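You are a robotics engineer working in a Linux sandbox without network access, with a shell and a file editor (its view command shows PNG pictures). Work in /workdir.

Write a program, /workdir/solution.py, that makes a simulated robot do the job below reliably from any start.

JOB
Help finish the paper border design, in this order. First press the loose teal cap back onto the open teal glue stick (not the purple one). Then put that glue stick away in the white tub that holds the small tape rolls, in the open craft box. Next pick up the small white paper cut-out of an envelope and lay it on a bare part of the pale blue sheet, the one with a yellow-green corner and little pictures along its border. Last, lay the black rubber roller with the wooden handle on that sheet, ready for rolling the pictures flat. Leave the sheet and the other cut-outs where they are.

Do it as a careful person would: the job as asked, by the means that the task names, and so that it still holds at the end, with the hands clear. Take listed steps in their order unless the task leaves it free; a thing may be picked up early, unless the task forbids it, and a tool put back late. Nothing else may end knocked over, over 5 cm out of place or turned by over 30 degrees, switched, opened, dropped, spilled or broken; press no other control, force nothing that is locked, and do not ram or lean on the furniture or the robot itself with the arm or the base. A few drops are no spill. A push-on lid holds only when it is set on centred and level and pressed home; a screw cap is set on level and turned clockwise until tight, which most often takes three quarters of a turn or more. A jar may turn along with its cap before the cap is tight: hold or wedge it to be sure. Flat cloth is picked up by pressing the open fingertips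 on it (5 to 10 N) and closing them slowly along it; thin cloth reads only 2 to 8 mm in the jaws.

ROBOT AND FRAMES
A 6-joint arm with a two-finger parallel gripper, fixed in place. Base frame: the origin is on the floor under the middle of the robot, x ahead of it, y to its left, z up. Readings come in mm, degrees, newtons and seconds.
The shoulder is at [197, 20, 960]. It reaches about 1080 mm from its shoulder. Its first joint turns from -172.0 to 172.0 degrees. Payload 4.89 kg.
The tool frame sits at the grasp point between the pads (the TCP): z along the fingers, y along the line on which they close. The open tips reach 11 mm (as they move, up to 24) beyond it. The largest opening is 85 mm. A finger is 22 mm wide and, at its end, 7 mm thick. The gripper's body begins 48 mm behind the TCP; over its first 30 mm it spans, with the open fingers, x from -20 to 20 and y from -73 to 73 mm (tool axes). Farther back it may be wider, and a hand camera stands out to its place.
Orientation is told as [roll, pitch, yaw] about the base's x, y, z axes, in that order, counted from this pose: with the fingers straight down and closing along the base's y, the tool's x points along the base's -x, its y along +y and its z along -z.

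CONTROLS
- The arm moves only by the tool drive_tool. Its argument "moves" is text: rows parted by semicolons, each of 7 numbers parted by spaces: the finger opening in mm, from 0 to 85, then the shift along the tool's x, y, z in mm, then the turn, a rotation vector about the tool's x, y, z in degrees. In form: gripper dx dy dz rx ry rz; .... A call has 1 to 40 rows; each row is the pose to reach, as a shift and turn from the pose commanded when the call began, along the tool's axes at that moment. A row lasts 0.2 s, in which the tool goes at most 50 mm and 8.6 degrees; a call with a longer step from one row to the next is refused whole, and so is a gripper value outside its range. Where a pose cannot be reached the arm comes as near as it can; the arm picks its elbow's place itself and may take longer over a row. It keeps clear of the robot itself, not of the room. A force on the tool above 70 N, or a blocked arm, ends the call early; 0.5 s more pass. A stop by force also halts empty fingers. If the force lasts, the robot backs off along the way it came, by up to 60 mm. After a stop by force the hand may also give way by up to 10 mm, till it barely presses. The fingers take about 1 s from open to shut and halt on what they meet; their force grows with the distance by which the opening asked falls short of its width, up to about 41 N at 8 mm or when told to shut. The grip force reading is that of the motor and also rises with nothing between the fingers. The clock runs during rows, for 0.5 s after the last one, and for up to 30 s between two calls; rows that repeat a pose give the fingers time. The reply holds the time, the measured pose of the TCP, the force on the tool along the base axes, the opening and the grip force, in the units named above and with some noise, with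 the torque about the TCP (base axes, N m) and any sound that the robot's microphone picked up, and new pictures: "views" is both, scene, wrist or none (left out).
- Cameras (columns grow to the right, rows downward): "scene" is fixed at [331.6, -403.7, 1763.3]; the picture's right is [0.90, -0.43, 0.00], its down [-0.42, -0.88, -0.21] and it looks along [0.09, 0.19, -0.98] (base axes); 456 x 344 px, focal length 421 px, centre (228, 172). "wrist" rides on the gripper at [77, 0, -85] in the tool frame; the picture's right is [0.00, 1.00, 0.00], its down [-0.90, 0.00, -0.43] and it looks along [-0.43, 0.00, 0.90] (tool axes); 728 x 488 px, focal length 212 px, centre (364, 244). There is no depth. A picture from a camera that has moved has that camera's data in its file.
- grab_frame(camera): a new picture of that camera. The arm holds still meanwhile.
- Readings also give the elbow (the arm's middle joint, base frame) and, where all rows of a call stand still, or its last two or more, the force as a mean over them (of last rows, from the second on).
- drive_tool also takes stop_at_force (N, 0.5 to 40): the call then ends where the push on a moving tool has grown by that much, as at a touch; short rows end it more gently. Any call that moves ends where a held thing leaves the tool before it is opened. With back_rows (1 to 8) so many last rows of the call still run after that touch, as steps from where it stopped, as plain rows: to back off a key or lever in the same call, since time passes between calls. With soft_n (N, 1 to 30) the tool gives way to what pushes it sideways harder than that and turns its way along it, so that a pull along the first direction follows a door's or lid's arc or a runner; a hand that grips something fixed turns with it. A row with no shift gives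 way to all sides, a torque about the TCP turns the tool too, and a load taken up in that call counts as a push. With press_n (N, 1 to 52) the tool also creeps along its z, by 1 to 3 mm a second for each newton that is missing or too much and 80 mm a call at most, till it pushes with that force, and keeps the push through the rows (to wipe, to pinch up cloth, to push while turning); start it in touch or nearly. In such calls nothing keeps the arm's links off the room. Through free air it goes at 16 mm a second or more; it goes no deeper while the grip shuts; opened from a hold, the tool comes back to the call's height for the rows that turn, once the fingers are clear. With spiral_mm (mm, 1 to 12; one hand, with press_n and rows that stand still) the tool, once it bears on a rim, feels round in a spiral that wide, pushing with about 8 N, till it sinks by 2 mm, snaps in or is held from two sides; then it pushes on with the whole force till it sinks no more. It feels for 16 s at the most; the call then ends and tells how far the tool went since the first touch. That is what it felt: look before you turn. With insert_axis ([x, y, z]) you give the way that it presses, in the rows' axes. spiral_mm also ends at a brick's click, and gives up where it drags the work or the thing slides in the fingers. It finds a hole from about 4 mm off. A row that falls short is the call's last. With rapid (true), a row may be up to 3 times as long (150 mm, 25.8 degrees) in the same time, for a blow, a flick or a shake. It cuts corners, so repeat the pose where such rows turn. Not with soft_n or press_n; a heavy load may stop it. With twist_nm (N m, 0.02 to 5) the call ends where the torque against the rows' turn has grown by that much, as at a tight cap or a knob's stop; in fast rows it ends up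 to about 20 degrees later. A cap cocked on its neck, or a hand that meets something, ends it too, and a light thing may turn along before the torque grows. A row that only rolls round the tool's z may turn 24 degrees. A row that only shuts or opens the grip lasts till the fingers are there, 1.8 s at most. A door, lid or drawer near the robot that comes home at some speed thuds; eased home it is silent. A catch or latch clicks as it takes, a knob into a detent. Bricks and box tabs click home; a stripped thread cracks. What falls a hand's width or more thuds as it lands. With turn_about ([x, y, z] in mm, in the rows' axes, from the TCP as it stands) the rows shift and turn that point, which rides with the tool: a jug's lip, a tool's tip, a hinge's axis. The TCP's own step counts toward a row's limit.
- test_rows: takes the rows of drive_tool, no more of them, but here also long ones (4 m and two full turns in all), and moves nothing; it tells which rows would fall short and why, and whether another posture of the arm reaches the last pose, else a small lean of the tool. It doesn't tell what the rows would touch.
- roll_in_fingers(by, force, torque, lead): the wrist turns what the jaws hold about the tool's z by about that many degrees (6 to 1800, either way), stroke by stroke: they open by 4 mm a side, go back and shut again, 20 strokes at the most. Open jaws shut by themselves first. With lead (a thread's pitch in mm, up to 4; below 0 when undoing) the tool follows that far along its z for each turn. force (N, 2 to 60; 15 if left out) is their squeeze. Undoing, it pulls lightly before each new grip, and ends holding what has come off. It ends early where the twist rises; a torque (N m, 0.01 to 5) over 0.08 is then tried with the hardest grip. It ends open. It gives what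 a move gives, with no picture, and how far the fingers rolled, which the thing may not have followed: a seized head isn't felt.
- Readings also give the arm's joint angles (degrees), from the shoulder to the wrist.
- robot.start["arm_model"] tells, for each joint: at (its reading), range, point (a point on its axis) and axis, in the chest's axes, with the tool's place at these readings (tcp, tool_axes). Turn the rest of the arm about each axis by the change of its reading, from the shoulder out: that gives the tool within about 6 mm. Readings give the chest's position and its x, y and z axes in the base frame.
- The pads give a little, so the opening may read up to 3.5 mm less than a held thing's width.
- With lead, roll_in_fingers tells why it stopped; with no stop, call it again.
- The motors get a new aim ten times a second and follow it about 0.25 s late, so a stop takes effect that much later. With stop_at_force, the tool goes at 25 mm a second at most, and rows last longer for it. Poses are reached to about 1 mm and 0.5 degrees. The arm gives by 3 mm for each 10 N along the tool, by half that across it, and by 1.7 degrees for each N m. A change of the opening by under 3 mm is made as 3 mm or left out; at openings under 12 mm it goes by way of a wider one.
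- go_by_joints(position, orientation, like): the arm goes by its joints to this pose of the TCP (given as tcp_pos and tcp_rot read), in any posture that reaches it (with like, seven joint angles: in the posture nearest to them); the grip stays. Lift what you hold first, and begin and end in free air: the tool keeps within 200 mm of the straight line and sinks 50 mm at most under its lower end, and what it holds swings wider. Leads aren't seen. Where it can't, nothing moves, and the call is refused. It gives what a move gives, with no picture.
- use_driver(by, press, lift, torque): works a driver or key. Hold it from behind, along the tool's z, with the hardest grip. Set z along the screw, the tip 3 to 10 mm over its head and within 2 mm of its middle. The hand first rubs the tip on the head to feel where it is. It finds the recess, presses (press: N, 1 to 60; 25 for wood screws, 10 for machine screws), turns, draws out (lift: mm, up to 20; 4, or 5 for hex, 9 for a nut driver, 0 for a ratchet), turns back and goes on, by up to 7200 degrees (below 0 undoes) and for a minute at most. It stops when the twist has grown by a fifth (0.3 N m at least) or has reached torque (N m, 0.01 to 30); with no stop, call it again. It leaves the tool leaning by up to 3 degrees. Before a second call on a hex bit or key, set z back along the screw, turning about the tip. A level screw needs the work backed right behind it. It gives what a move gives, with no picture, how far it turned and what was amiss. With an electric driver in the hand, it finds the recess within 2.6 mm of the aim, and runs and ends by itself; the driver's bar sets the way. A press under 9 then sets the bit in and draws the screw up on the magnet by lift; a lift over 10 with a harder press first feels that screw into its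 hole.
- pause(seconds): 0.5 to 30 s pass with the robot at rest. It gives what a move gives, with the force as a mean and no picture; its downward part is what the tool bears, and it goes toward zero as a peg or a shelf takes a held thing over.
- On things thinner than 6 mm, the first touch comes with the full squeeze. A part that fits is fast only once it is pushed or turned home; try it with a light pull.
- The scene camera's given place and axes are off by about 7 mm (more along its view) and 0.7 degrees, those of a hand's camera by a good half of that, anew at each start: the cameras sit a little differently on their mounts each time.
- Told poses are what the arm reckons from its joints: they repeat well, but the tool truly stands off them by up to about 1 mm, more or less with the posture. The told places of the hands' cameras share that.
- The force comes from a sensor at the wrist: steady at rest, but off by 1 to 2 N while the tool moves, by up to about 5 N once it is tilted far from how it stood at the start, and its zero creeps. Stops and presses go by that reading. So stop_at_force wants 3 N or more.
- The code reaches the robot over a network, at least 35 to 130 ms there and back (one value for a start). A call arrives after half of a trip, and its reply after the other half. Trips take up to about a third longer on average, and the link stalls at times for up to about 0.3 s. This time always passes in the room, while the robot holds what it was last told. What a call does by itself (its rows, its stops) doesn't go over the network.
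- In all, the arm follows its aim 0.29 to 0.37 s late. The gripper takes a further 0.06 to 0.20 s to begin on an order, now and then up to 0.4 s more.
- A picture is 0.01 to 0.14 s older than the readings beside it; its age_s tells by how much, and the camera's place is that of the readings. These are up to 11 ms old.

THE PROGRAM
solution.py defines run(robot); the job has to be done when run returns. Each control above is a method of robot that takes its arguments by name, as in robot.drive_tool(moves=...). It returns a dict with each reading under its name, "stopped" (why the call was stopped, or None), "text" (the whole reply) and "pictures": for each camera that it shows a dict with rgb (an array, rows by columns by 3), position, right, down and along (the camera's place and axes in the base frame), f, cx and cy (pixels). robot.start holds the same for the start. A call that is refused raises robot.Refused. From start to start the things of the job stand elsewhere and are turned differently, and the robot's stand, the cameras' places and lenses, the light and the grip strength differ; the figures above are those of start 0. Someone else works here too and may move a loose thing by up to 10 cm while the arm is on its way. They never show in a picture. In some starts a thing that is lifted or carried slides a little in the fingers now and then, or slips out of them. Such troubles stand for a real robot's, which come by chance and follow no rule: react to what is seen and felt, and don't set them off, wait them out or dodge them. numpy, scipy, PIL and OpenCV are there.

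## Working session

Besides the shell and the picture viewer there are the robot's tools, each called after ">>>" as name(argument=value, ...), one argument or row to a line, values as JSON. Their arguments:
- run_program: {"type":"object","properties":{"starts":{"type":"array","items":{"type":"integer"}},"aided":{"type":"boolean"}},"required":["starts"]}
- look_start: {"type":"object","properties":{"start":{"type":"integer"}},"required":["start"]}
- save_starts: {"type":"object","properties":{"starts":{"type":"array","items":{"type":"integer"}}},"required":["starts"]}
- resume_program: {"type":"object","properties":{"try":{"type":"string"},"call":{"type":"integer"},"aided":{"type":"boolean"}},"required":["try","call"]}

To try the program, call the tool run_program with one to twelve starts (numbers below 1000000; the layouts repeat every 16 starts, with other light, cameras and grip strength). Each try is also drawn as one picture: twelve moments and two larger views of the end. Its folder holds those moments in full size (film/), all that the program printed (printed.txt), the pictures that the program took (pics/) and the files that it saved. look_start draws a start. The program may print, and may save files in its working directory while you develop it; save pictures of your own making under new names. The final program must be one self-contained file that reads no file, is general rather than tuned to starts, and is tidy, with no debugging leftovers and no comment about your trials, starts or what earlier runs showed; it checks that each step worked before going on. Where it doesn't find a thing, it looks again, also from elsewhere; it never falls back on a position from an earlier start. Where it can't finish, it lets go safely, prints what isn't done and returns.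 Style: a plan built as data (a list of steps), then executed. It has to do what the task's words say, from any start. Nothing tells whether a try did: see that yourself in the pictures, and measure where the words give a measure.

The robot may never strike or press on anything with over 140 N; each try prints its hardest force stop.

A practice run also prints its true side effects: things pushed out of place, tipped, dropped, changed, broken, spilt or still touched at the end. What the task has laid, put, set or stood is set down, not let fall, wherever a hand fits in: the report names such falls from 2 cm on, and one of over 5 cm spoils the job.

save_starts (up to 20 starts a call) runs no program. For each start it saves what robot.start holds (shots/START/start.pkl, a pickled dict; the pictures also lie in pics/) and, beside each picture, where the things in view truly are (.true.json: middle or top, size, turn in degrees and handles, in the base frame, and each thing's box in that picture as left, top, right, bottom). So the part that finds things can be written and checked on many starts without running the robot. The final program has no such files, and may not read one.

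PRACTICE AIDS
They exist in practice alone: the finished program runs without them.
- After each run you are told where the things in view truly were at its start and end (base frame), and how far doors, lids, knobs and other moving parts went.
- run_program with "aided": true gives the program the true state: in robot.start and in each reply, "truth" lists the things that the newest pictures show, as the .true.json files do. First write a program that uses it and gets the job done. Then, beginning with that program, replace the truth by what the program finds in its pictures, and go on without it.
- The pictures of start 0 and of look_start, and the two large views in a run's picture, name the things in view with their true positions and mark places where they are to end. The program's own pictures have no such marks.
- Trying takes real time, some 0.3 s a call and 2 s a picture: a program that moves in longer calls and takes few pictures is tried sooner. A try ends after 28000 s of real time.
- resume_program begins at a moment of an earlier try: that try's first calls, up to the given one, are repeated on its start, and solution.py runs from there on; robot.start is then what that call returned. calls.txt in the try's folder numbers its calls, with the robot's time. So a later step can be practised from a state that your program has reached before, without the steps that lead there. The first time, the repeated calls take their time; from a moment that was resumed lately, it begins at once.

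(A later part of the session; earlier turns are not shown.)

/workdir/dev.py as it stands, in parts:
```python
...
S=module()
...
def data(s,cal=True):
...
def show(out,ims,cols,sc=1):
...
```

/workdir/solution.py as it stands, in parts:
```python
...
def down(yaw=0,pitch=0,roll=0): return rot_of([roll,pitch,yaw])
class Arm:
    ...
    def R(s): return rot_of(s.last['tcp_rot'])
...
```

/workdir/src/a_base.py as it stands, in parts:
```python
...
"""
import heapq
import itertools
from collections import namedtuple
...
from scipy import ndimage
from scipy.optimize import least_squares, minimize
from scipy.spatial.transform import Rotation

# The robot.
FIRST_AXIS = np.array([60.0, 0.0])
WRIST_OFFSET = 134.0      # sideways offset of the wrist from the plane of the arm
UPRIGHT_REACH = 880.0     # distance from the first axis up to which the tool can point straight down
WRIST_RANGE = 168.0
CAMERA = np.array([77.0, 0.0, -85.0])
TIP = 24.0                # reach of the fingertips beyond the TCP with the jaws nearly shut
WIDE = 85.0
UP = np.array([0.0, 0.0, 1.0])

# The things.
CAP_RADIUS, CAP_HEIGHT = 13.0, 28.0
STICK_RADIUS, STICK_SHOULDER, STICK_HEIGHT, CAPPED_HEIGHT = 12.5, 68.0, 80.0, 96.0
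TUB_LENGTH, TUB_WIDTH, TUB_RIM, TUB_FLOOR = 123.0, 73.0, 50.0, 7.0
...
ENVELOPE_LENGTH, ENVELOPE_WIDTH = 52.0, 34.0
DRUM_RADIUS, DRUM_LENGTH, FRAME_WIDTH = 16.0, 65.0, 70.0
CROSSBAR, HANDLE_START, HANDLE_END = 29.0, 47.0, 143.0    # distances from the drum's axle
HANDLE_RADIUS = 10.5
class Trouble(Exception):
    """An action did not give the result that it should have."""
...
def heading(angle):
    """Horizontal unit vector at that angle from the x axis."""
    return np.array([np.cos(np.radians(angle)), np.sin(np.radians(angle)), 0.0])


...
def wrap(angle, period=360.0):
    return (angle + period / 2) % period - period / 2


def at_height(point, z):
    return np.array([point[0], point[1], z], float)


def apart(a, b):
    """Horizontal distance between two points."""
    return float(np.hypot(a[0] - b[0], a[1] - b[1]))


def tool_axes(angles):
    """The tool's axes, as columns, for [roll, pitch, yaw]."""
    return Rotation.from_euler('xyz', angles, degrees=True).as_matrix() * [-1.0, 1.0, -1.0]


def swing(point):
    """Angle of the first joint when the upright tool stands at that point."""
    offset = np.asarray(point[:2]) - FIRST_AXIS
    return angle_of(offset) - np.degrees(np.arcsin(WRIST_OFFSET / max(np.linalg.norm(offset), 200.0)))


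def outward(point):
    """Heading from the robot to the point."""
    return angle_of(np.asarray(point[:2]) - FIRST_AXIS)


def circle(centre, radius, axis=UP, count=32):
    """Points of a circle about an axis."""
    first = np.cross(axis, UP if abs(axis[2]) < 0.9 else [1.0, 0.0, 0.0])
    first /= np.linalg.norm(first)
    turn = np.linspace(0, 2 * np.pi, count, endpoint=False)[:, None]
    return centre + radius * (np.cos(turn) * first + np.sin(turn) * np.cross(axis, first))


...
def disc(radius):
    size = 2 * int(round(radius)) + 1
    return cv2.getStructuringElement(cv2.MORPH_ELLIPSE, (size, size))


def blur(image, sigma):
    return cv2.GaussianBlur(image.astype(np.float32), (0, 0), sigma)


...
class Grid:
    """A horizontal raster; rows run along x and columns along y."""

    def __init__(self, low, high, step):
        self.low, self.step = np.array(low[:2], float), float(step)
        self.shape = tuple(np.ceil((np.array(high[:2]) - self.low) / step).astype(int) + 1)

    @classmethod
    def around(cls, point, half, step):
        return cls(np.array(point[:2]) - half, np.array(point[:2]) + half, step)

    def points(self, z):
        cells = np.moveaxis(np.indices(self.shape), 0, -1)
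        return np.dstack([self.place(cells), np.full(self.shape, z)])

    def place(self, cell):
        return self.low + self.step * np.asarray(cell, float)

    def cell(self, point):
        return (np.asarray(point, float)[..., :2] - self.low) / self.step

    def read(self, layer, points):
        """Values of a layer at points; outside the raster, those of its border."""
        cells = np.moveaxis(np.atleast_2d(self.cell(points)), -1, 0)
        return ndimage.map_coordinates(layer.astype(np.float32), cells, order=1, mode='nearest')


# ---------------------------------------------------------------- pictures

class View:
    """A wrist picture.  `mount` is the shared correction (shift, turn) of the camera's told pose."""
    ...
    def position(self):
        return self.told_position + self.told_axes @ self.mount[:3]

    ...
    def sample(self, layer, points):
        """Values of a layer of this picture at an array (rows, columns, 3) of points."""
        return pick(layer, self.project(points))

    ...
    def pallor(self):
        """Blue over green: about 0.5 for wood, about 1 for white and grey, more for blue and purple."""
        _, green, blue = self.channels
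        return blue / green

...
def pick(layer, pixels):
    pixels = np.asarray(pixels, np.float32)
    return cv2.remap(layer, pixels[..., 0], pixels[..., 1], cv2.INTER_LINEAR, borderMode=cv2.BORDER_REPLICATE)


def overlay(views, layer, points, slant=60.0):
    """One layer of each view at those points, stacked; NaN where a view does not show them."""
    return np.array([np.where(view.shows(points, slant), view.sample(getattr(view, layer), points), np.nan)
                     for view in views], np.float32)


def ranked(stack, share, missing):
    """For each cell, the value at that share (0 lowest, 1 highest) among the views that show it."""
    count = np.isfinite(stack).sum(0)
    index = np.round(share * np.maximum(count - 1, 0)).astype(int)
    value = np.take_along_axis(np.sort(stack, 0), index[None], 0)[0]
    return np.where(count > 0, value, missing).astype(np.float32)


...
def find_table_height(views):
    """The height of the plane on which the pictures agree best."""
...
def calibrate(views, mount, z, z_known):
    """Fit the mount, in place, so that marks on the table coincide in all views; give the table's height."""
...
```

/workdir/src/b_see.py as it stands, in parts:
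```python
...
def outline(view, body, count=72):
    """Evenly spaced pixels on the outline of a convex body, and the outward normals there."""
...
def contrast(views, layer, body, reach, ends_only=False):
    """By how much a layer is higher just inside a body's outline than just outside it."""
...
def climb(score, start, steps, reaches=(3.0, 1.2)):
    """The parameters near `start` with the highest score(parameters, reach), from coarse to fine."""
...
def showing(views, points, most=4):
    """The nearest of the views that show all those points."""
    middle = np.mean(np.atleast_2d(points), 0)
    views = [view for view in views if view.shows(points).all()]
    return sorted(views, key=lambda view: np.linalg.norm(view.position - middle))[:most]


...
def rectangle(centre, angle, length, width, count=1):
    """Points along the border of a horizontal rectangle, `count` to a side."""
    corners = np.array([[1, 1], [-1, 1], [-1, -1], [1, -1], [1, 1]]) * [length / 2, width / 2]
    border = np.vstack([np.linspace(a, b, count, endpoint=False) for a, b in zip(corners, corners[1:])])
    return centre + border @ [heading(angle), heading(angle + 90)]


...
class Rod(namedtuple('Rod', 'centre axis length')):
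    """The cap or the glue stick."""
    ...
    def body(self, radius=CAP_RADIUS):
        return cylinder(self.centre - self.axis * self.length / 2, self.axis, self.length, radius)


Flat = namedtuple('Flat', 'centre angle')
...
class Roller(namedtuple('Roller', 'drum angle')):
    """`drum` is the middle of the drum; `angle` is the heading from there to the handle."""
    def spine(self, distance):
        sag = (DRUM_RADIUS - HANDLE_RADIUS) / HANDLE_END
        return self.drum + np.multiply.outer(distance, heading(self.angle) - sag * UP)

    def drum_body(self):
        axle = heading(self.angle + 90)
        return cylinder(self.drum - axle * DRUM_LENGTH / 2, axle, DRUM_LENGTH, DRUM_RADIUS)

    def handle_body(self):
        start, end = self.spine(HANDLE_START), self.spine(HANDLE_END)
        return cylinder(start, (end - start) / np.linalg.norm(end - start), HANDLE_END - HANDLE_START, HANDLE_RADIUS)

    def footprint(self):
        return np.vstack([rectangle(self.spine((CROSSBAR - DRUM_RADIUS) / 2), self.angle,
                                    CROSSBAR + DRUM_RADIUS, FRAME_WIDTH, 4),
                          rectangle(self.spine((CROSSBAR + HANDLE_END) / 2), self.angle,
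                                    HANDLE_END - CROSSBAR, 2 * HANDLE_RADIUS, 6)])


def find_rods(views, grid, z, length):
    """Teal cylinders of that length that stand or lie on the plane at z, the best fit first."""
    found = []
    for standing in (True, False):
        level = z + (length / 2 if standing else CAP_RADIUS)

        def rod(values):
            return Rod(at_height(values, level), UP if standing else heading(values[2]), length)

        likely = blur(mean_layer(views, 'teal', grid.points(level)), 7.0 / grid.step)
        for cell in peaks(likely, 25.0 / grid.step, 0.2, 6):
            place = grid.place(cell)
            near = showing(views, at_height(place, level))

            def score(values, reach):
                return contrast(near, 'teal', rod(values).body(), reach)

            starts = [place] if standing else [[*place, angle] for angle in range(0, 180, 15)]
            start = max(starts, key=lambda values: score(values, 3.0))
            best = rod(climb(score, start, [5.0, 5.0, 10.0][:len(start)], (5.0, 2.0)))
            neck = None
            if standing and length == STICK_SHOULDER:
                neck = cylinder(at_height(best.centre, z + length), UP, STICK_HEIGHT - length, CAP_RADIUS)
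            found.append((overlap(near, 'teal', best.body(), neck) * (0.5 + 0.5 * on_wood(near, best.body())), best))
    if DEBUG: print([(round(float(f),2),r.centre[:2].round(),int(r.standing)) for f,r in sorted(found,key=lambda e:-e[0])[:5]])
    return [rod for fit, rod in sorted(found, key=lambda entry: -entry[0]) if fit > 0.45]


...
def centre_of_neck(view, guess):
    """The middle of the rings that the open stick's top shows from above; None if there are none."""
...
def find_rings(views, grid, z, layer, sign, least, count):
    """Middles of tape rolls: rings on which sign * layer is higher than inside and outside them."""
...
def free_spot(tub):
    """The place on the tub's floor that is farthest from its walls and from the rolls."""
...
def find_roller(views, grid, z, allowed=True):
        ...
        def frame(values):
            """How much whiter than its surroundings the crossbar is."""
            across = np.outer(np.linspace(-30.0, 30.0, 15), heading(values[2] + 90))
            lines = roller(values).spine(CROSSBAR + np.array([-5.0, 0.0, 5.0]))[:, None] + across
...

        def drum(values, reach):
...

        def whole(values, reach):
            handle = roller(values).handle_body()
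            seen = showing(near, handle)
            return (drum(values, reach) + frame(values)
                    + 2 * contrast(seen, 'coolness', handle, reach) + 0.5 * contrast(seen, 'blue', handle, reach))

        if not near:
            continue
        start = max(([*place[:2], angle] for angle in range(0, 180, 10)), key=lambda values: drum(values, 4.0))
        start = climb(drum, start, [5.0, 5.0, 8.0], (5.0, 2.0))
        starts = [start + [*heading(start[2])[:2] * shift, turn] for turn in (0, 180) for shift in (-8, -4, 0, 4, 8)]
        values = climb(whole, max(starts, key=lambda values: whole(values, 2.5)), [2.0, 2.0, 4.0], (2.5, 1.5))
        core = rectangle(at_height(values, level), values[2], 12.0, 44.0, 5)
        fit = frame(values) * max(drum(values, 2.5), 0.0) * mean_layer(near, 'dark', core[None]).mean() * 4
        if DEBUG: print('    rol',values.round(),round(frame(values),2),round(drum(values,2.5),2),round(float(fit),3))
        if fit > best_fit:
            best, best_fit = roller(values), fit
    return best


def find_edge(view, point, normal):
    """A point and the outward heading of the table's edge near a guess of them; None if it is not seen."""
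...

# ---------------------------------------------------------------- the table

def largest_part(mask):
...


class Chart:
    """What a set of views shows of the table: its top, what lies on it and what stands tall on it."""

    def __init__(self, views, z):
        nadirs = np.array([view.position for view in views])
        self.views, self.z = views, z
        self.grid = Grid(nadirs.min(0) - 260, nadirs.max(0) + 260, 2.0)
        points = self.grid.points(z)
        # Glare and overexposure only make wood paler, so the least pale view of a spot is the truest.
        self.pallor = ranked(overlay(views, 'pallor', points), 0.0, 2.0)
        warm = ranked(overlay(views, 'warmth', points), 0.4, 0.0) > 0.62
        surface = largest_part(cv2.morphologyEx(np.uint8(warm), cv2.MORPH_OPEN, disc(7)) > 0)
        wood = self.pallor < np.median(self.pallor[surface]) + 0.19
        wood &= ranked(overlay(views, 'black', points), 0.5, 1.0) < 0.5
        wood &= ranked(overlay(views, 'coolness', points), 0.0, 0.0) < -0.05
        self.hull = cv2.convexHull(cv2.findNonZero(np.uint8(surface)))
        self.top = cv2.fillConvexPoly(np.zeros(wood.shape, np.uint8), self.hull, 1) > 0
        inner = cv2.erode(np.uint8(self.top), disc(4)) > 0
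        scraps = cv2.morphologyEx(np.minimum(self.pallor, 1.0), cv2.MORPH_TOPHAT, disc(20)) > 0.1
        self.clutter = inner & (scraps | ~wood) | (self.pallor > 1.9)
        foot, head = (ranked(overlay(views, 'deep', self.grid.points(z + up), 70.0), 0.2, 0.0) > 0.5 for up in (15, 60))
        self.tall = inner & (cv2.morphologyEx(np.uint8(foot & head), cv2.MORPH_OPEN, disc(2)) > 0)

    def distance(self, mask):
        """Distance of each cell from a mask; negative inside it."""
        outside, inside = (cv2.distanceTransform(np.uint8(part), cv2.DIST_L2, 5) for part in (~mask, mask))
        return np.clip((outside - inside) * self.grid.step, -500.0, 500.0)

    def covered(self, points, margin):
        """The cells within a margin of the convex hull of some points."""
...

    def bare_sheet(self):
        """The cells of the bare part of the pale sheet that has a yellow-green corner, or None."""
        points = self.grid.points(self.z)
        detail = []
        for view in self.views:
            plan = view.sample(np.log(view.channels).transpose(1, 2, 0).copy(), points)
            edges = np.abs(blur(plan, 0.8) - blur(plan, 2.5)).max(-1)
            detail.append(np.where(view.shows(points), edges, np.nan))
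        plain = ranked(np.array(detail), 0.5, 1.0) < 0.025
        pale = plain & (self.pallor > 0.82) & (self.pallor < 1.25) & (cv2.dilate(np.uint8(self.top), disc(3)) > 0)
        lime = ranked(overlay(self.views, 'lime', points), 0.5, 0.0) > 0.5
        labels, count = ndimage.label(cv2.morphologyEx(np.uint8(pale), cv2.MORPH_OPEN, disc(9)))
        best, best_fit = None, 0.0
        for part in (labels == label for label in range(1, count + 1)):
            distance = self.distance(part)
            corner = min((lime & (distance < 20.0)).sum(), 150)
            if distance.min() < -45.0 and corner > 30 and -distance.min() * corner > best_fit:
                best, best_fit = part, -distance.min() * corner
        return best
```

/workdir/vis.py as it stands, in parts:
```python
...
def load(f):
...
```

View /workdir/v/a.png

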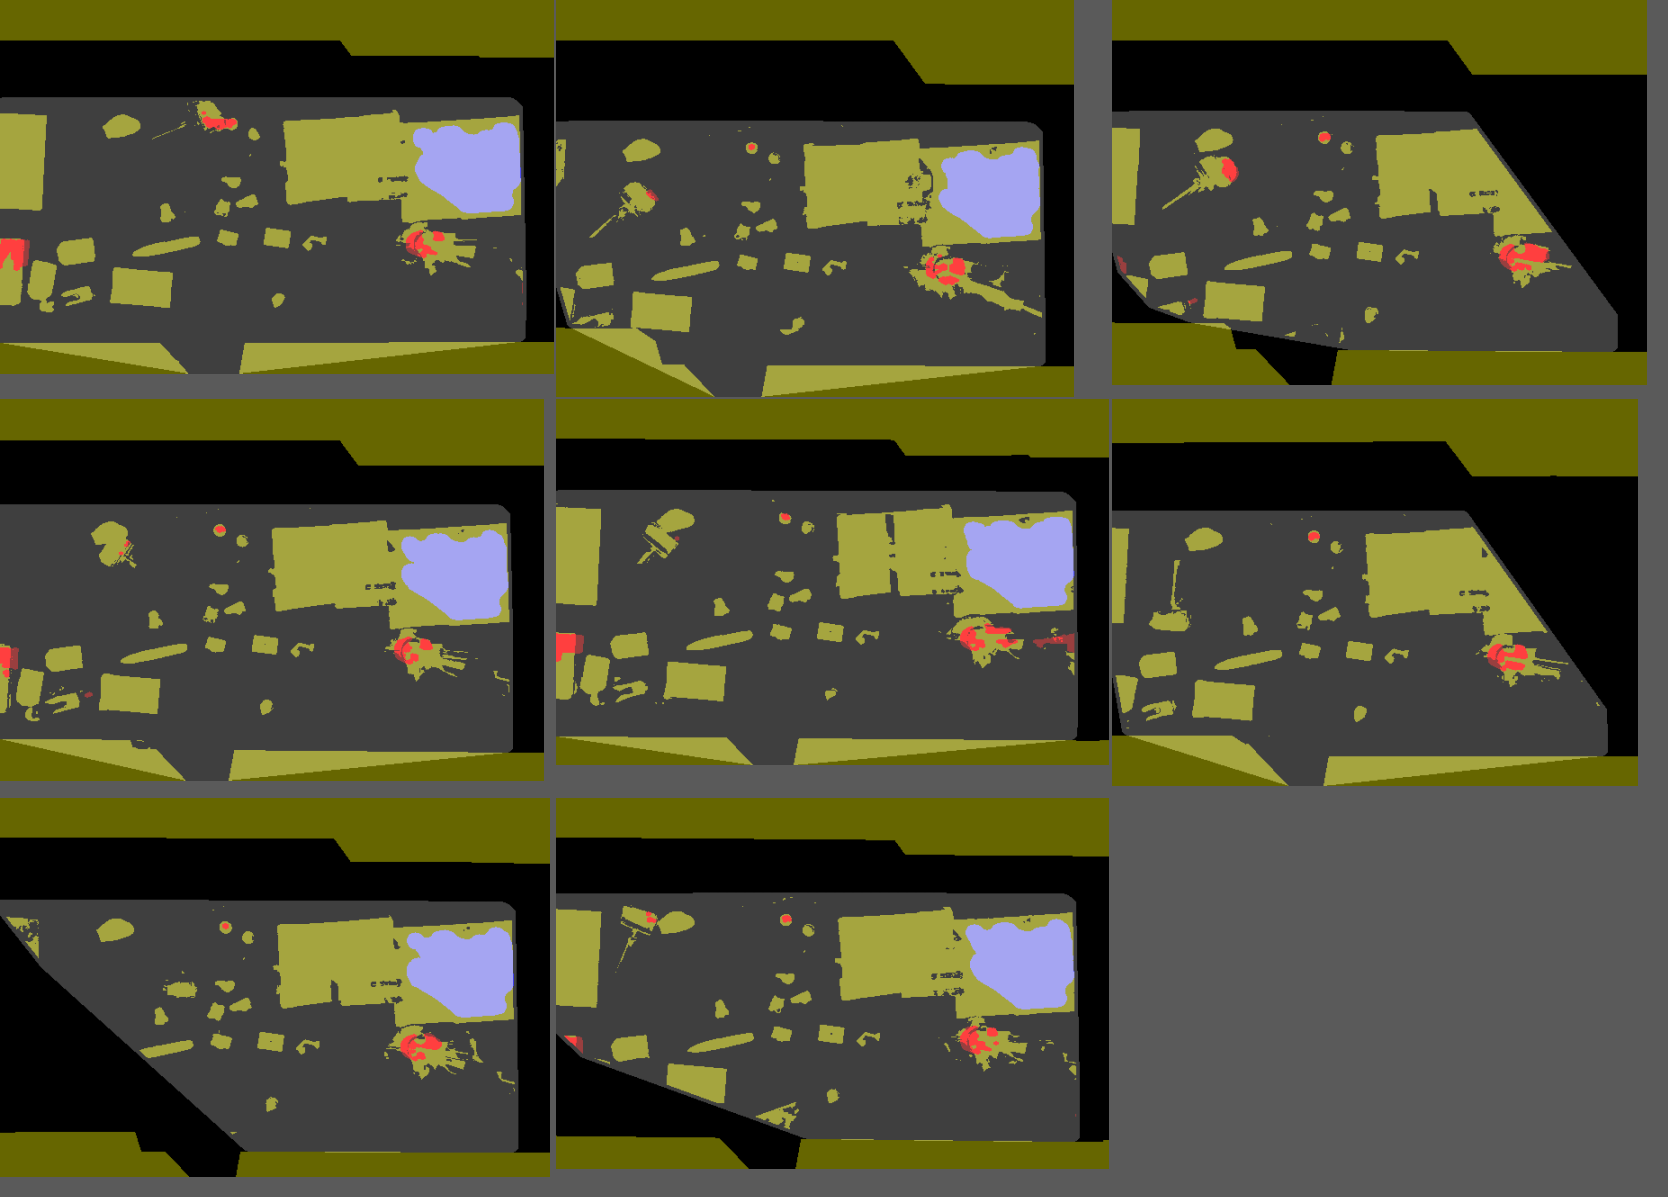

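```bash
cd /workdir
cat exp5.py | cut -c1-170; sed -n 1,40p exp6.py | cut -c1-170; grep -n "snap\|press" runs/005_start0/printed.txt | cut -c1-260 | head
```

```text
E_='envelope cut-out'
def run(robot):
    a=Arm(robot)
    u=np.array([np.cos(np.radians(82)),np.sin(np.radians(82)),0])
    c=np.array([715,-304.5,0])
    a.move([715,-304,920],down(-8),grip=0)
    p=c+11*u
    a.move(p+[0,0,782],down(-8))
    a.move(p+[0,0,760],down(-8),step=3,stop_at_force=3);a.show('touch')
    z=a.p[2]
    a.rows(path(a,[([726,-312,z],down(-90))],0,10,6),press_n=4,views='wrist');a.show('turn');tr(a,E_)
    a.rows(path(a,[([650,-320,z],down(-90)),([600,-330,z],down(-90)),([500,-335,z],down(-90))],0,12,6),press_n=4,views='wrist');a.show('slide');tr(a,E_)
    a.rows(path(a,[([421,-335,z],down(-90))],0,10,6),press_n=4,views='wrist');a.show('slide');tr(a,E_)
    a.move(a.p+[0,0,30],step=8);a.jaws(40,views='wrist');a.show('up');tr(a,E_)
    a.move([400,-335,900])
    for head in (-20,0,20,40):
      for flip in (0,1):
        for tilt in (10,20):
            R=side(head,tilt,flip)
            rows=path(a,[([370,-335,860],R),([370,-335,760],R)],30,400,40)
            print(head,flip,tilt,robot.test_rows(moves=txt(rows))['text'][:300])
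    a.save()
E_='envelope cut-out'
def run(robot):
    a=Arm(robot)
    R=side(15,10); z=R[:,2]
    tip=np.array([394,-335,754.])
    a.move(tip-24*z-40*z+[0,0,100],R,grip=24);a.show();print(a.last['joint angles'])
    a.move(tip-24*z-40*z,R,views='both');a.show();print(a.last['joint angles'])
    a.move(tip-24*z,R,step=10,stop_at_force=4);a.move(tip-24*z,R,views='wrist');a.show();tr(a,E_)
    a.rows([[g,0,0,0,0,0,0] for g in (18,12,0,0)],views='wrist');a.show('grip');tr(a,E_)
    a.move(a.p+[0,0,30],step=10,views='wrist');a.show('lift');tr(a,E_)
    a.move([400,-335,930],side(15,38));a.show();print(a.last['joint angles'])
    T=np.array([590,150,750.])
    for head in (-90,-70,-50,-30,30,60,90):
        R=side(head,38); z=R[:,2]
        rows=path(a,[([560,-100,960],side(15,38)),(T-24*z+[0,0,200],R),(T-24*z+[0,0,10],R)],0,100,20)
        print(head,robot.test_rows(moves=txt(rows))['text'][:300])
    R=side(-70,38); z=R[:,2]
    a.move([560,-100,960],side(15,38));a.show();print(a.last['joint angles'])
    a.move(T-24*z+[0,0,200],R);a.show();print(a.last['joint angles'])
    a.move(T-24*z+[0,0,40],R,views='both');a.show();print(a.last['joint angles']);tr(a,E_)
    a.move(T-24*z+[0,0,13],R,step=4,stop_at_force=3,views='wrist');a.show();tr(a,E_)
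    a.jaws(12,3,views='wrist');a.show();tr(a,E_)
    h=z*[1,1,0];h/=np.linalg.norm(h)
    a.move(a.p-35*h,step=6,views='wrist');a.show();tr(a,E_)
    a.move(a.p+[0,0,60],views='wrist');a.show();tr(a,E_)
    a.save()
14:press 8 t 19.5 [485.1, -355.2, 857.9] [0.1, 0.4, 65.2] F [-0.5, 0.5, 6.7] T [-0.16, 0.15, 0.0] op 25.2 21.7  {'mean force': [-0.4, 0.14, 6.5]}
15:press 20 t 21.2 [485.4, -355.4, 853.0] [-0.2, 0.2, 65.2] F [-0.5, 1.7, 17.5] T [-0.04, 0.13, 0.02] op 25.2 21.5  {'mean force': [-0.64, 0.91, 14.08]}
16:press 35 t 22.9 [485.5, -355.4, 836.1] [-0.2, 0.2, 65.2] F [-1.1, 1.6, 21.2] T [-0.07, 0.12, 0.0] op 24.8 20.1  {'mean force': [-0.5, 1.4, 16.79]}
17:press 48 t 25.2 [485.6, -355.6, 808.5] [-0.3, 0.1, 65.2] F [-0.8, 2.3, 19.3] T [0.12, 0.05, 0.01] op 24.8 20.7  {'mean force': [-0.84, 1.51, 18.32], 'heard': 'snap'}
```

```bash
cd /workdir; ls src; wc -l src/*; grep -n "press_n\|def run\|jaws(" runs/005_start0/solution.py | tail -14 | cut -c1-190
```

```text
a_base.py
b_see.py
  353 src/a_base.py
  374 src/b_see.py
  727 total
35:    def jaws(s,g,n=2,views='none',**k): return s.rows([[g,0,0,0,0,0,0]]*n,views,**k)
41:def run(robot):
46:    a.jaws(20,views='wrist');a.show('grip');tr(a,'glue stick cap')
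51:        a.rows([[20,0,0,0,0,0,0]]*5,press_n=f);a.show('press %d'%f)
53:    a.jaws(42,views='wrist');a.show();tr(a,'glue stick cap','glue stick')
56:    a.jaws(20,views='wrist');a.show('grip')
60:    a.jaws(42,views='wrist');a.show()
```

```bash
cd /workdir; python3 - <<'E'
s=open('src/a_base.py').read()
s=s.replace("""WRIST_OFFSET = 134.0      # sideways offset of the wrist from the plane of the arm
UPRIGHT_REACH = 880.0     # distance from the first axis up to which the tool can point straight down
WRIST_RANGE = 168.0
""","""WRIST_OFFSET, WRIST_LINK, HAND_LENGTH = 133.3, 99.7, 242.0
STRETCH = 803.0           # longest usable distance from the shoulder to the first wrist joint
WRIST_RANGE = 165.0
""")
s=s.replace("WIDE = 85.0\n","""WIDE = 85.0
# Balls (x, y, z, radius) in the tool frame that cover the hand and its camera.
HAND = np.array([[0, 50, -60, 25], [0, -50, -60, 25], [0, 0, -100, 42], [*CAMERA, 36]], float)
""")
s=s.replace("from scipy.optimize import least_squares, minimize\n","from scipy.optimize import least_squares, minimize\nfrom scipy.sparse import coo_matrix\nfrom scipy.sparse.csgraph import dijkstra\n").replace("import heapq\n","")
open('src/a_base.py','w').write(s)

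s=open('src/b_see.py').read()
s=s.replace("return [rod for fit, rod in sorted(found, key=lambda entry: -entry[0]) if fit > 0.45]","return [rod for fit, rod in sorted(found, key=lambda entry: -entry[0]) if fit > least]")
s=s.replace("def find_rods(views, grid, z, length):","def find_rods(views, grid, z, length, least):")
a=s.index('class Chart:'); b=s.index('    def distance(self, mask)')
s=s[:a]+'''class Table(namedtuple('Table', 'edge depth sides')):
    """`edge` is a point of the edge that faces the robot, with its outward heading."""

    def beyond(self, points):
        """How far points lie outside that edge."""
        return (np.asarray(points) - self.edge.centre)[..., :2] @ heading(self.edge.angle)[:2]

    def holds(self, points, margin):
        across = (points - self.edge.centre) @ heading(self.edge.angle + 90)
        return ((self.beyond(points) < -margin) & (self.beyond(points) > margin - self.depth)
                & (across > self.sides[0] + margin) & (across < self.sides[1] - margin))


def find_table(views, z):
    grid = Grid.under(views, 2.0)
    warm = ranked(overlay(views, 'warmth', grid.points(z)), 0.4, 0.0) > 0.62
    surface = largest_part(cv2.morphologyEx(np.uint8(warm), cv2.MORPH_OPEN, disc(7)) > 0)
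    places = grid.points(z)[surface & (cv2.erode(np.uint8(surface), disc(1), borderValue=0) == 0)]
    if len(places) < 200:
        raise Trouble('the table is not in view')

    def straight(angle):
        level = places @ heading(angle)
        faces_robot = FIRST_AXIS @ heading(angle)[:2] > level.max() + 100.0
        return faces_robot * np.exp((level - level.max()) / 5.0).sum()

    angle = max(np.arange(0.0, 360.0, 0.25), key=straight)
    level, across = places @ heading(angle), places @ heading(angle + 90)
    return Table(Flat(at_height(level.max() * heading(angle), z), angle), np.ptp(level), (across.min(), across.max()))


class Chart:
    """What a set of views shows on the table: what lies on it and what stands tall on it."""

    def __init__(self, views, table, z):
        self.views, self.z, self.grid = views, z, Grid.under(views, 2.0)
        points = self.grid.points(z)
        self.top, inner = table.holds(points, -6.0), table.holds(points, 8.0)
        # Glare and overexposure only make wood paler, so the least pale view of a spot is the truest.
        self.pallor = ranked(overlay(views, 'pallor', points), 0.0, 2.0)
        unseen = self.pallor > 1.9
        wood = self.pallor < np.percentile(self.pallor[inner & ~unseen], 25) + 0.21
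        wood &= ranked(overlay(views, 'black', points), 0.5, 1.0) < 0.5
        wood &= ranked(overlay(views, 'coolness', points), 0.0, 0.0) < -0.05
        scraps = cv2.morphologyEx(np.minimum(self.pallor, 1.0), cv2.MORPH_TOPHAT, disc(20)) > 0.1
        self.clutter = inner & (cv2.morphologyEx(np.uint8(scraps | ~wood), cv2.MORPH_OPEN, np.ones((2, 2))) > 0)
        foot, head = (ranked(overlay(views, 'deep', self.grid.points(z + up), 70.0), 0.2, 0.0) > 0.5 for up in (15, 60))
        self.tall = inner & (cv2.morphologyEx(np.uint8(foot & head), cv2.MORPH_OPEN, disc(2)) > 0)
        self.tall = cv2.dilate(np.uint8(self.tall), disc(3)) > 0

'''+s[b:]
s=s.replace("(cv2.dilate(np.uint8(self.top), disc(3)) > 0)","self.top")
# roller evidence on either background
s=s.replace('''            return (drum(values, reach) + frame(values)
                    + 2 * contrast(seen, 'coolness', handle, reach) + 0.5 * contrast(seen, 'blue', handle, reach))
''','''            on_table = 2 * contrast(seen, 'coolness', handle, reach) + 0.5 * contrast(seen, 'blue', handle, reach)
            return drum(values, reach) + max(frame(values) + on_table, -contrast(seen, 'pallor', handle, reach))
''')
s=s.replace('''        fit = frame(values) * max(drum''','''        handle = roller(values).handle_body()
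        mark = max(frame(values), -contrast(showing(near, handle), 'pallor', handle, 2.5) - 0.1)
        fit = mark * max(drum''')
s=s.replace('''# ---------------------------------------------------------------- the table
''','''def settle_rod(views, rod, ends_only=False):
    """The standing rod near a guess whose outline fits the pictures best."""
    def moved(values):
        return rod._replace(centre=at_height(values, rod.centre[2]))

    return moved(climb(lambda values, reach: contrast(views, 'unred', moved(values).body(), reach, ends_only),
                       rod.centre[:2], [2.0, 2.0], (3.0, 1.2)))


def teal_share(view, rod):
    """How much of a rod's middle is teal in a picture."""
    points = rod.centre + 0.45 * (rod.body() - rod.centre)
    return float(view.sample(view.teal, points[None]).mean())


def end_offsets(view, body):
    """By how many pixels the two ends of a held thing lie lower in the picture than those of `body`."""
    pixels, normals = outline(view, body, 160)
    shifts = np.arange(-16.0, 16.1, 0.25)
    offsets = []
    for end in (normals[:, 1] < -0.75, normals[:, 1] > 0.75):
        places = pixels[end] + shifts[:, None, None] * [0.0, 1.0]
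        inside, outside = (np.array([pick(channel, places + side * normals[end]) for channel in view.channels])
                           for side in (-1.2, 1.2))
        was_teal = (pick(view.coolness, places - 3.0 * normals[end]) > -0.02).mean(1)
        offsets.append(shifts[(np.linalg.norm(outside - inside, axis=0).mean(1) * was_teal).argmax()])
    return np.array(offsets)


# ---------------------------------------------------------------- the table
''')
open('src/b_see.py','w').write(s)
s=open('src/a_base.py').read()
s=s.replace('''    def points(self, z):
        cells''','''    @classmethod
    def under(cls, views, step):
        nadirs = np.array([view.position for view in views])
        return cls(nadirs.min(0) - 300, nadirs.max(0) + 300, step)

    def points(self, z):
        cells''')
open('src/a_base.py','w').write(s)
E
cat > src/c_arm.py <<'E'
# ---------------------------------------------------------------- the arm

class Pose(namedtuple('Pose', 'position angles')):
    """A pose of the TCP.  The yaw is not wrapped: it counts how far the wrist has turned."""

    @classmethod
    def placing(cls, offset, target, angles):
        """The pose that puts a point of the tool frame at `target`."""
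        return cls(target - tool_axes(angles) @ offset, np.array(angles, float))

    @property
    def axes(self):
        return tool_axes(self.angles)

    def shifted(self, by):
        return Pose(self.position + by, self.angles)

    def outer(self, offsets):
        """Points of the tool frame in the base frame."""
        return self.position + np.asarray(offsets) @ self.axes.T

    def inner(self, points):
        """Points of the base frame in the tool frame."""
        return (points - self.position) @ self.axes


TIPS = np.array([0.0, 0.0, TIP])


def sideways(direction, dip):
    """Angles at which the fingers point along a heading, `dip` below level, one above the other."""
    return np.array([90.0 - dip, 0.0, direction - 90.0])


def wrist_allows(yaw, point):
    return abs(swing(point) - yaw) <= WRIST_RANGE


class Arm:
    def __init__(self, robot):
        self.robot, self.reply, self.grip = robot, robot.start, WIDE
        self.pose = Pose(np.array(robot.start['tcp_pos'], float), np.array(robot.start['tcp_rot'], float))
        self.shoulder = robot.start['chest position'][2]
        self.mount = np.zeros(6)
        self.ceiling = max(self.pose.position[2], self.shoulder + 90.0)    # a height at which the way is free
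        self.heard = ''

    @property
    def opening(self):
        return self.reply['opening']

    def reaches(self, pose):
        fingers = pose.axes[:, 2]
        wrist = pose.position - HAND_LENGTH * fingers
        plane = swing(wrist)
        link = np.cross(fingers, heading(plane + 90))
        joint = wrist - WRIST_LINK * link / np.linalg.norm(link) - at_height(FIRST_AXIS, self.shoulder)
        return np.hypot(joint @ heading(plane), joint[2]) <= STRETCH

    def upright(self, offset, target, yaw):
        """Like Pose.placing with the fingers down; they lean outward only as far as the reach demands."""
        side = np.radians(outward(target) - yaw)
        for lean in np.arange(0.0, 50.0, 1.0):
            pose = Pose.placing(offset, target, [lean * np.sin(side), -lean * np.cos(side), yaw])
            if self.reaches(pose):
                return pose
        raise Trouble('a place is out of reach')

    def raised(self, pose, z):
        """The pose lifted to at least that height, and drawn in as far as the reach demands."""
        pose = pose.shifted(max(z - pose.position[2], 0.0) * UP)
        for _ in range(60):
            if not self.reaches(pose):
                pose = pose.shifted(-4.0 * heading(outward(pose.position)))
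        return pose

    def between(self, poses, step, turn):
        path, last = [], self.pose
        for pose in poses:
            shift, change = pose.position - last.position, pose.angles - last.angles
            count = int(np.ceil(max(np.linalg.norm(shift) / step, np.abs(change).sum() / turn, 1e-6)))
            path += [Pose(last.position + shift * k / count, last.angles + change * k / count)
                     for k in range(1, count + 1)]
            last = pose
        return path

    def rows(self, path, grip):
        turns = Rotation.from_matrix([self.pose.axes.T @ pose.axes for pose in path]).as_rotvec(degrees=True)
        return '; '.join(' '.join(f'{value:.2f}' for value in (grip, *self.pose.inner(pose.position), *turn))
                         for pose, turn in zip(path, turns))

    def drive(self, moves, **options):
        try:
            self.reply = self.robot.drive_tool(moves=moves, **options)
        except self.robot.Refused as refusal:
            raise Trouble(f'a move was refused: {refusal}') from refusal
        angles = np.array(self.reply['tcp_rot'], float)
        angles[2] = self.pose.angles[2] + wrap(angles[2] - self.pose.angles[2])
        self.pose = Pose(np.array(self.reply['tcp_pos'], float), angles)
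        self.heard += str(self.reply.get('heard') or '')
        return self.reply['stopped']

    def follow(self, poses, step=45.0, turn=8.0, grip=None, look=False, **options):
        """Go through poses.  With stop_at_force, tell whether a touch ended the move; other stops are trouble."""
        self.grip = self.grip if grip is None else grip
        path = self.between(poses, step, turn)
        while path:
            turned = [np.abs(pose.angles - self.pose.angles).sum() for pose in path[:37]]
            count = next((k for k, angle in enumerate(turned) if angle > 120.0), len(turned))
            part, path = path[:count], path[count:]
            if 'press_n' in options:
                part = [Pose(at_height(pose.position, self.pose.position[2]), pose.angles) for pose in part]
            if not path:
                part += part[-1:] * (2 if look else 1)
            views = 'wrist' if look and not path else 'none'
            stop = self.drive(self.rows(part, self.grip), views=views, **options)
            if stop and 'stop_at_force' in options:
                return True
            if stop or np.linalg.norm(self.pose.position - part[-1].position) > 8.0:
                raise Trouble(f'a move ended early: {stop or "out of reach"}')
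        return False

    def feel(self, pose, force=4.0, step=5.0):
        """Move slowly; tell whether something was touched on the way."""
        return self.follow([pose], step, stop_at_force=force)

    def jaws(self, *openings, look=False):
        self.grip = openings[-1]
        moves = '; '.join(f'{opening:.1f} 0 0 0 0 0 0' for opening in (*openings, self.grip))
        self.drive(moves, views='wrist' if look else 'none')

    def press(self, force):
        self.drive('; '.join([f'{self.grip:.1f} 0 0 0 0 0 0'] * 5), views='none', press_n=force)

    def lift(self, by, **options):
        self.follow([self.raised(self.pose, self.pose.position[2] + by)], **options)

    def route(self, pose, over):
        """Poses that lead up to the height `over`, across and down to a pose."""
        return [self.raised(self.pose, over), self.raised(pose, over), pose]

    def travel(self, pose, over=None, **options):
        self.follow(self.route(pose, self.ceiling if over is None else over), **options)

    def can_follow(self, poses):
        path = self.between(poses, 150.0, 40.0)
        try:
            return 'short' not in self.robot.test_rows(moves=self.rows(path, self.grip))['text']
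        except self.robot.Refused:
            return False

    @property
    def view(self):
        """The picture of the last move."""
        return View(self.reply, self.mount)

    def look(self, target, distance, yaw, over=None, grip=None):
        """A picture from straight above a point, or as nearly so as the reach allows."""
        pose = self.upright(CAMERA + distance * UP, target, yaw)
        if over is None and apart(pose.position, self.pose.position) < 130.0:
            over = pose.position[2]
        self.travel(pose, over, grip=grip, look=True)
        return self.view
E
cat > src/d_plan.py <<'E'
# ---------------------------------------------------------------- planning

OVERHANG = 18.5           # how far the envelope is slid over the table's edge
FINGER_BACK = 10.0        # how far behind the envelope's middle the sliding fingertips rest


def survey_points(scene, z, parts):
    """Points spread over the part of the table that the scene picture shows within the arm's reach."""
    rgb = np.asarray(scene['rgb'], np.float32)
    excess = blur(rgb[..., 0] - rgb[..., 2], 1.5)
    warm = largest_part(cv2.morphologyEx(np.uint8(excess > 0.6 * np.percentile(excess, 97)), cv2.MORPH_OPEN, disc(4)))
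    rows, cols = np.nonzero(cv2.fillConvexPoly(np.zeros(warm.shape, np.uint8),
                                               cv2.convexHull(cv2.findNonZero(np.uint8(warm))), 1))
    flat = np.stack([(cols - scene['cx']) / scene['f'], (rows - scene['cy']) / scene['f'], np.ones(len(rows))], 1)
    rays = flat @ np.array([scene[name] for name in ('right', 'down', 'along')])
    places = np.asarray(scene['position']) + rays * (z - scene['position'][2]) / rays[:, 2:]
    offsets = places[:, :2] - FIRST_AXIS
    radius, bearing = np.linalg.norm(offsets, axis=1), np.degrees(np.arctan2(offsets[:, 1], offsets[:, 0]))
    near = (radius > 300.0) & (radius < 950.0) & (np.abs(bearing) < 100.0)
    low, high = np.percentile(bearing[near], [3, 97])
    points = []
    for k, middle in enumerate(np.linspace(low + 6.0, high - 10.0, parts)):
        radii = radius[near][np.argsort(np.abs(bearing[near] - middle))[:1500]]
        inner = np.percentile(radii, 3) + 70.0
        pair = [at_height(FIRST_AXIS, z) + r * heading(middle) for r in (min(inner, 640.0), 770.0)]
        points += pair[::-1] if k % 2 else pair
    return points


def hand_room(chart, distance, poses, balls=HAND):
    """The least horizontal gap between the hand, at any of some poses, and what a distance map measures from."""
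    return min((chart.grid.read(distance, pose.outer(balls[:, :3])) - balls[:, 3]).min() for pose in poses)


def finger_balls(opening):
    return np.array([[0, side * (opening / 2 + out), z, 14.0] for side in (-1, 1) for out, z in ((4, 10), (22, -20))])


def plan_slide(chart, table, envelope, flat, tall):
    """Poses of the shut fingertips that slide the envelope lengthwise partly over the table's edge.

    `flat` and `tall` are distance maps of what the envelope and what the hand have to keep clear of.
    """
    step = 5.0
    foot = envelope.centre - table.beyond(envelope.centre) * heading(table.edge.angle)
    low = np.minimum(envelope.centre, foot) - 150.0
    low = envelope.centre - step * np.round((envelope.centre - low) / step)
    grid = Grid(low, np.maximum(envelope.centre, foot) + 150.0, step)
    places, start = grid.points(chart.z), tuple(np.round(grid.cell(envelope.centre)).astype(int))
    aim = OVERHANG - ENVELOPE_LENGTH / 2
    beyond = table.beyond(places)

    def hand(centre, lead, yaw):
        return Pose.placing(TIPS, centre - FINGER_BACK * heading(lead), [0.0, 0.0, yaw])

    def toll(lead, yaw):
        border = rectangle(np.zeros(3), lead, ENVELOPE_LENGTH, ENVELOPE_WIDTH, 4)
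        gap = chart.grid.read(flat, places[:, :, None] + border).min(-1)
        balls = hand(np.zeros(3), lead, yaw).outer(HAND[:, :3])
        room = (chart.grid.read(tall, places[:, :, None] + balls) - HAND[:, 3]).min(-1)
        return (1.0 + 40.0 * np.exp(-np.maximum(gap, -6.0) / 4.0) + 300.0 * np.exp(-np.maximum(room, -12.0) / 4.0)
                + 1e4 * (beyond > max(aim + step, table.beyond(envelope.centre) + step)))

    best = (np.inf, None)
    for lead, side in itertools.product((envelope.angle, envelope.angle + 180.0), (-90.0, 90.0)):
        turn = wrap(table.edge.angle - lead)
        yaw = swing(foot) + wrap(lead + turn + side - swing(foot)) - turn
        if abs(turn) > 125.0 or not (wrist_allows(yaw, envelope.centre) and wrist_allows(yaw + turn, foot)):
            continue
        turns = np.linspace(0.0, turn, 2 + int(abs(turn) / 10.0))
        tolls = np.array([toll(lead + angle, yaw + angle) for angle in turns])
        cost, cells = cheapest_way(tolls, (0, *start), np.abs(beyond - aim) <= step / 2)
        if cost < best[0]:
            way = np.column_stack([grid.place(cells[:, 1:]), turns[cells[:, 0]]])
            way[-1, :2] += (aim - table.beyond(at_height(way[-1], 0.0))) * heading(table.edge.angle)[:2]
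            way = ndimage.uniform_filter1d(np.pad(way, ((2, 2), (0, 0)), 'edge'), 5, axis=0, mode='nearest')
            way = np.vstack([way[:-1:2], way[-1:]])
            best = (cost, [hand(at_height(row, chart.z), lead + row[2], yaw + row[2]) for row in way])
    if best[1] is None:
        raise Trouble('there is no way to slide the envelope to the edge')
    return best[1]


def cheapest_way(tolls, start, goals):
    """The cheapest chain of cells (layer, row, column) from `start` to a goal cell of the last layer."""
    index = np.arange(tolls.size).reshape(tolls.shape)
    sources, targets, weights = [], [], []
    for move in ((1, 0, 0), (0, 1, 0), (0, 0, 1), (0, 1, 1), (0, 1, -1)):
        here, there = (tuple(slice(max(sign * d, 0), size + min(sign * d, 0)) for d, size in zip(move, tolls.shape))
                       for sign in (-1, 1))
        sources.append(index[here].ravel())
        targets.append(index[there].ravel())
        weights.append(np.linalg.norm(move) * (tolls[here] + tolls[there]).ravel() / 2)
    graph = coo_matrix((np.concatenate(weights), (np.concatenate(sources), np.concatenate(targets))),
                       (tolls.size, tolls.size))
    costs, before = dijkstra(graph.tocsr(), False, index[start], return_predecessors=True)
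    ends = index[-1][goals]
    chain = [ends[(costs[ends] + 10.0 * tolls.ravel()[ends]).argmin()]]
    while before[chain[-1]] >= 0:
        chain.append(before[chain[-1]])
    return costs[chain[0]], np.column_stack(np.unravel_index(chain[::-1], tolls.shape))


def roller_places(chart, room, tall):
    """Ways to lay the roller on the bare sheet: the rollers, their footprints and the room round each."""
    cells = chart.grid.points(chart.z + DRUM_RADIUS)[::2, ::2][room[::2, ::2] > 15.0]
    rollers, prints, gaps = [], [], []
    for angle in range(0, 360, 10):
        shape = Roller(np.zeros(3), angle)
        footprints = cells[:, None] + shape.footprint()
        gap = chart.grid.read(room, footprints).min(1)
        gap = np.minimum(gap, chart.grid.read(tall, cells + shape.spine(HANDLE_START + 13.0)) - 110.0)
        for k in np.argsort(-gap)[:60]:
            rollers.append(Roller(cells[k], angle))
            prints.append(footprints[k])
            gaps.append(gap[k])
    return rollers, np.array(prints), np.array(gaps)


def gaps_beside(prints, gaps, spot):
    """The room round each roller when the envelope lies at that spot."""
    reach = np.hypot(ENVELOPE_LENGTH, ENVELOPE_WIDTH) / 2
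    return np.minimum(gaps, np.linalg.norm((prints - spot)[..., :2], axis=-1).min(1) - reach)
E
cat > src/e_job.py <<'E'
# ---------------------------------------------------------------- the job

Held = namedtuple('Held', 'name width body foot angles offsets', defaults=(None,) * 4)


class Job:
    """The actions of the plan.  Each one looks first, acts, and raises Trouble unless it worked."""

    def __init__(self, robot):
        self.robot, self.arm = robot, Arm(robot)
        self.z = self.table = self.chart = self.sheet = self.held = None
        self.views, self.places, self.surveys, self.snapped = [], {}, 0, False

    # ------------------------------------------------------------ looking

    def survey(self):
        """Picture the table from above; each further survey looks from other places."""
        arm = self.arm
        z = arm.ceiling - 320.0 if self.z is None else self.z
        points = survey_points(self.robot.start['pictures']['scene'], z, 3 + self.surveys % 2)
        points = min(points, points[::-1], key=lambda way: apart(way[0], arm.pose.position))
        distance = (405.0, 350.0, 330.0)[self.surveys % 3]
        self.views = [arm.look(point, distance, 0.6 * outward(point), grip=None if self.held else WIDE)
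                      for point in points]
        self.surveys += 1
        if self.z is None:
            self.z = calibrate(self.views, arm.mount, find_table_height(self.views), False)
            arm.ceiling = self.z + 235.0
        self.draw_chart()

    def draw_chart(self):
        self.table = find_table(self.views, self.z)
        self.chart = Chart(self.views, self.table, self.z)

    def calibrate_camera(self):
        """Turn the camera over the small things, touch the bare table, and fit the camera's mount."""
        arm, chart = self.arm, self.chart
        scraps = cv2.morphologyEx(np.uint8(chart.clutter), cv2.MORPH_TOPHAT, disc(22)) > 0
        points, tall = chart.grid.points(self.z), chart.distance(chart.tall)
        handy = self.table.holds(points, 120.0) & (np.linalg.norm(points[..., :2] - FIRST_AXIS, axis=-1) < 780.0)
        variety = blur(cv2.Canny(255 * np.uint8(scraps), 50, 150), 30.0)
        middle = points[np.unravel_index((variety * (handy & (tall > 150.0))).argmax(), tall.shape)]
        for turn in (-115.0, 0.0, 115.0):
            arm.travel(Pose(middle + 150.0 * UP, np.array([0.0, 0.0, swing(middle) + turn])),
                       None if turn < 0 else self.z + 150.0, look=True)
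            self.views.append(arm.view)
        self.z = calibrate(self.views, arm.mount, self.z, False)
        self.draw_chart()
        spot = self.bare_spot(middle, 45.0, 140.0)
        pose = Pose.placing(TIPS, spot, arm.pose.angles)
        arm.travel(pose.shifted(24.0 * UP), self.z + 130.0, grip=0.0)
        if not arm.feel(pose.shifted(-24.0 * UP), 3.0, 3.0):
            raise Trouble('the table is not where the pictures put it')
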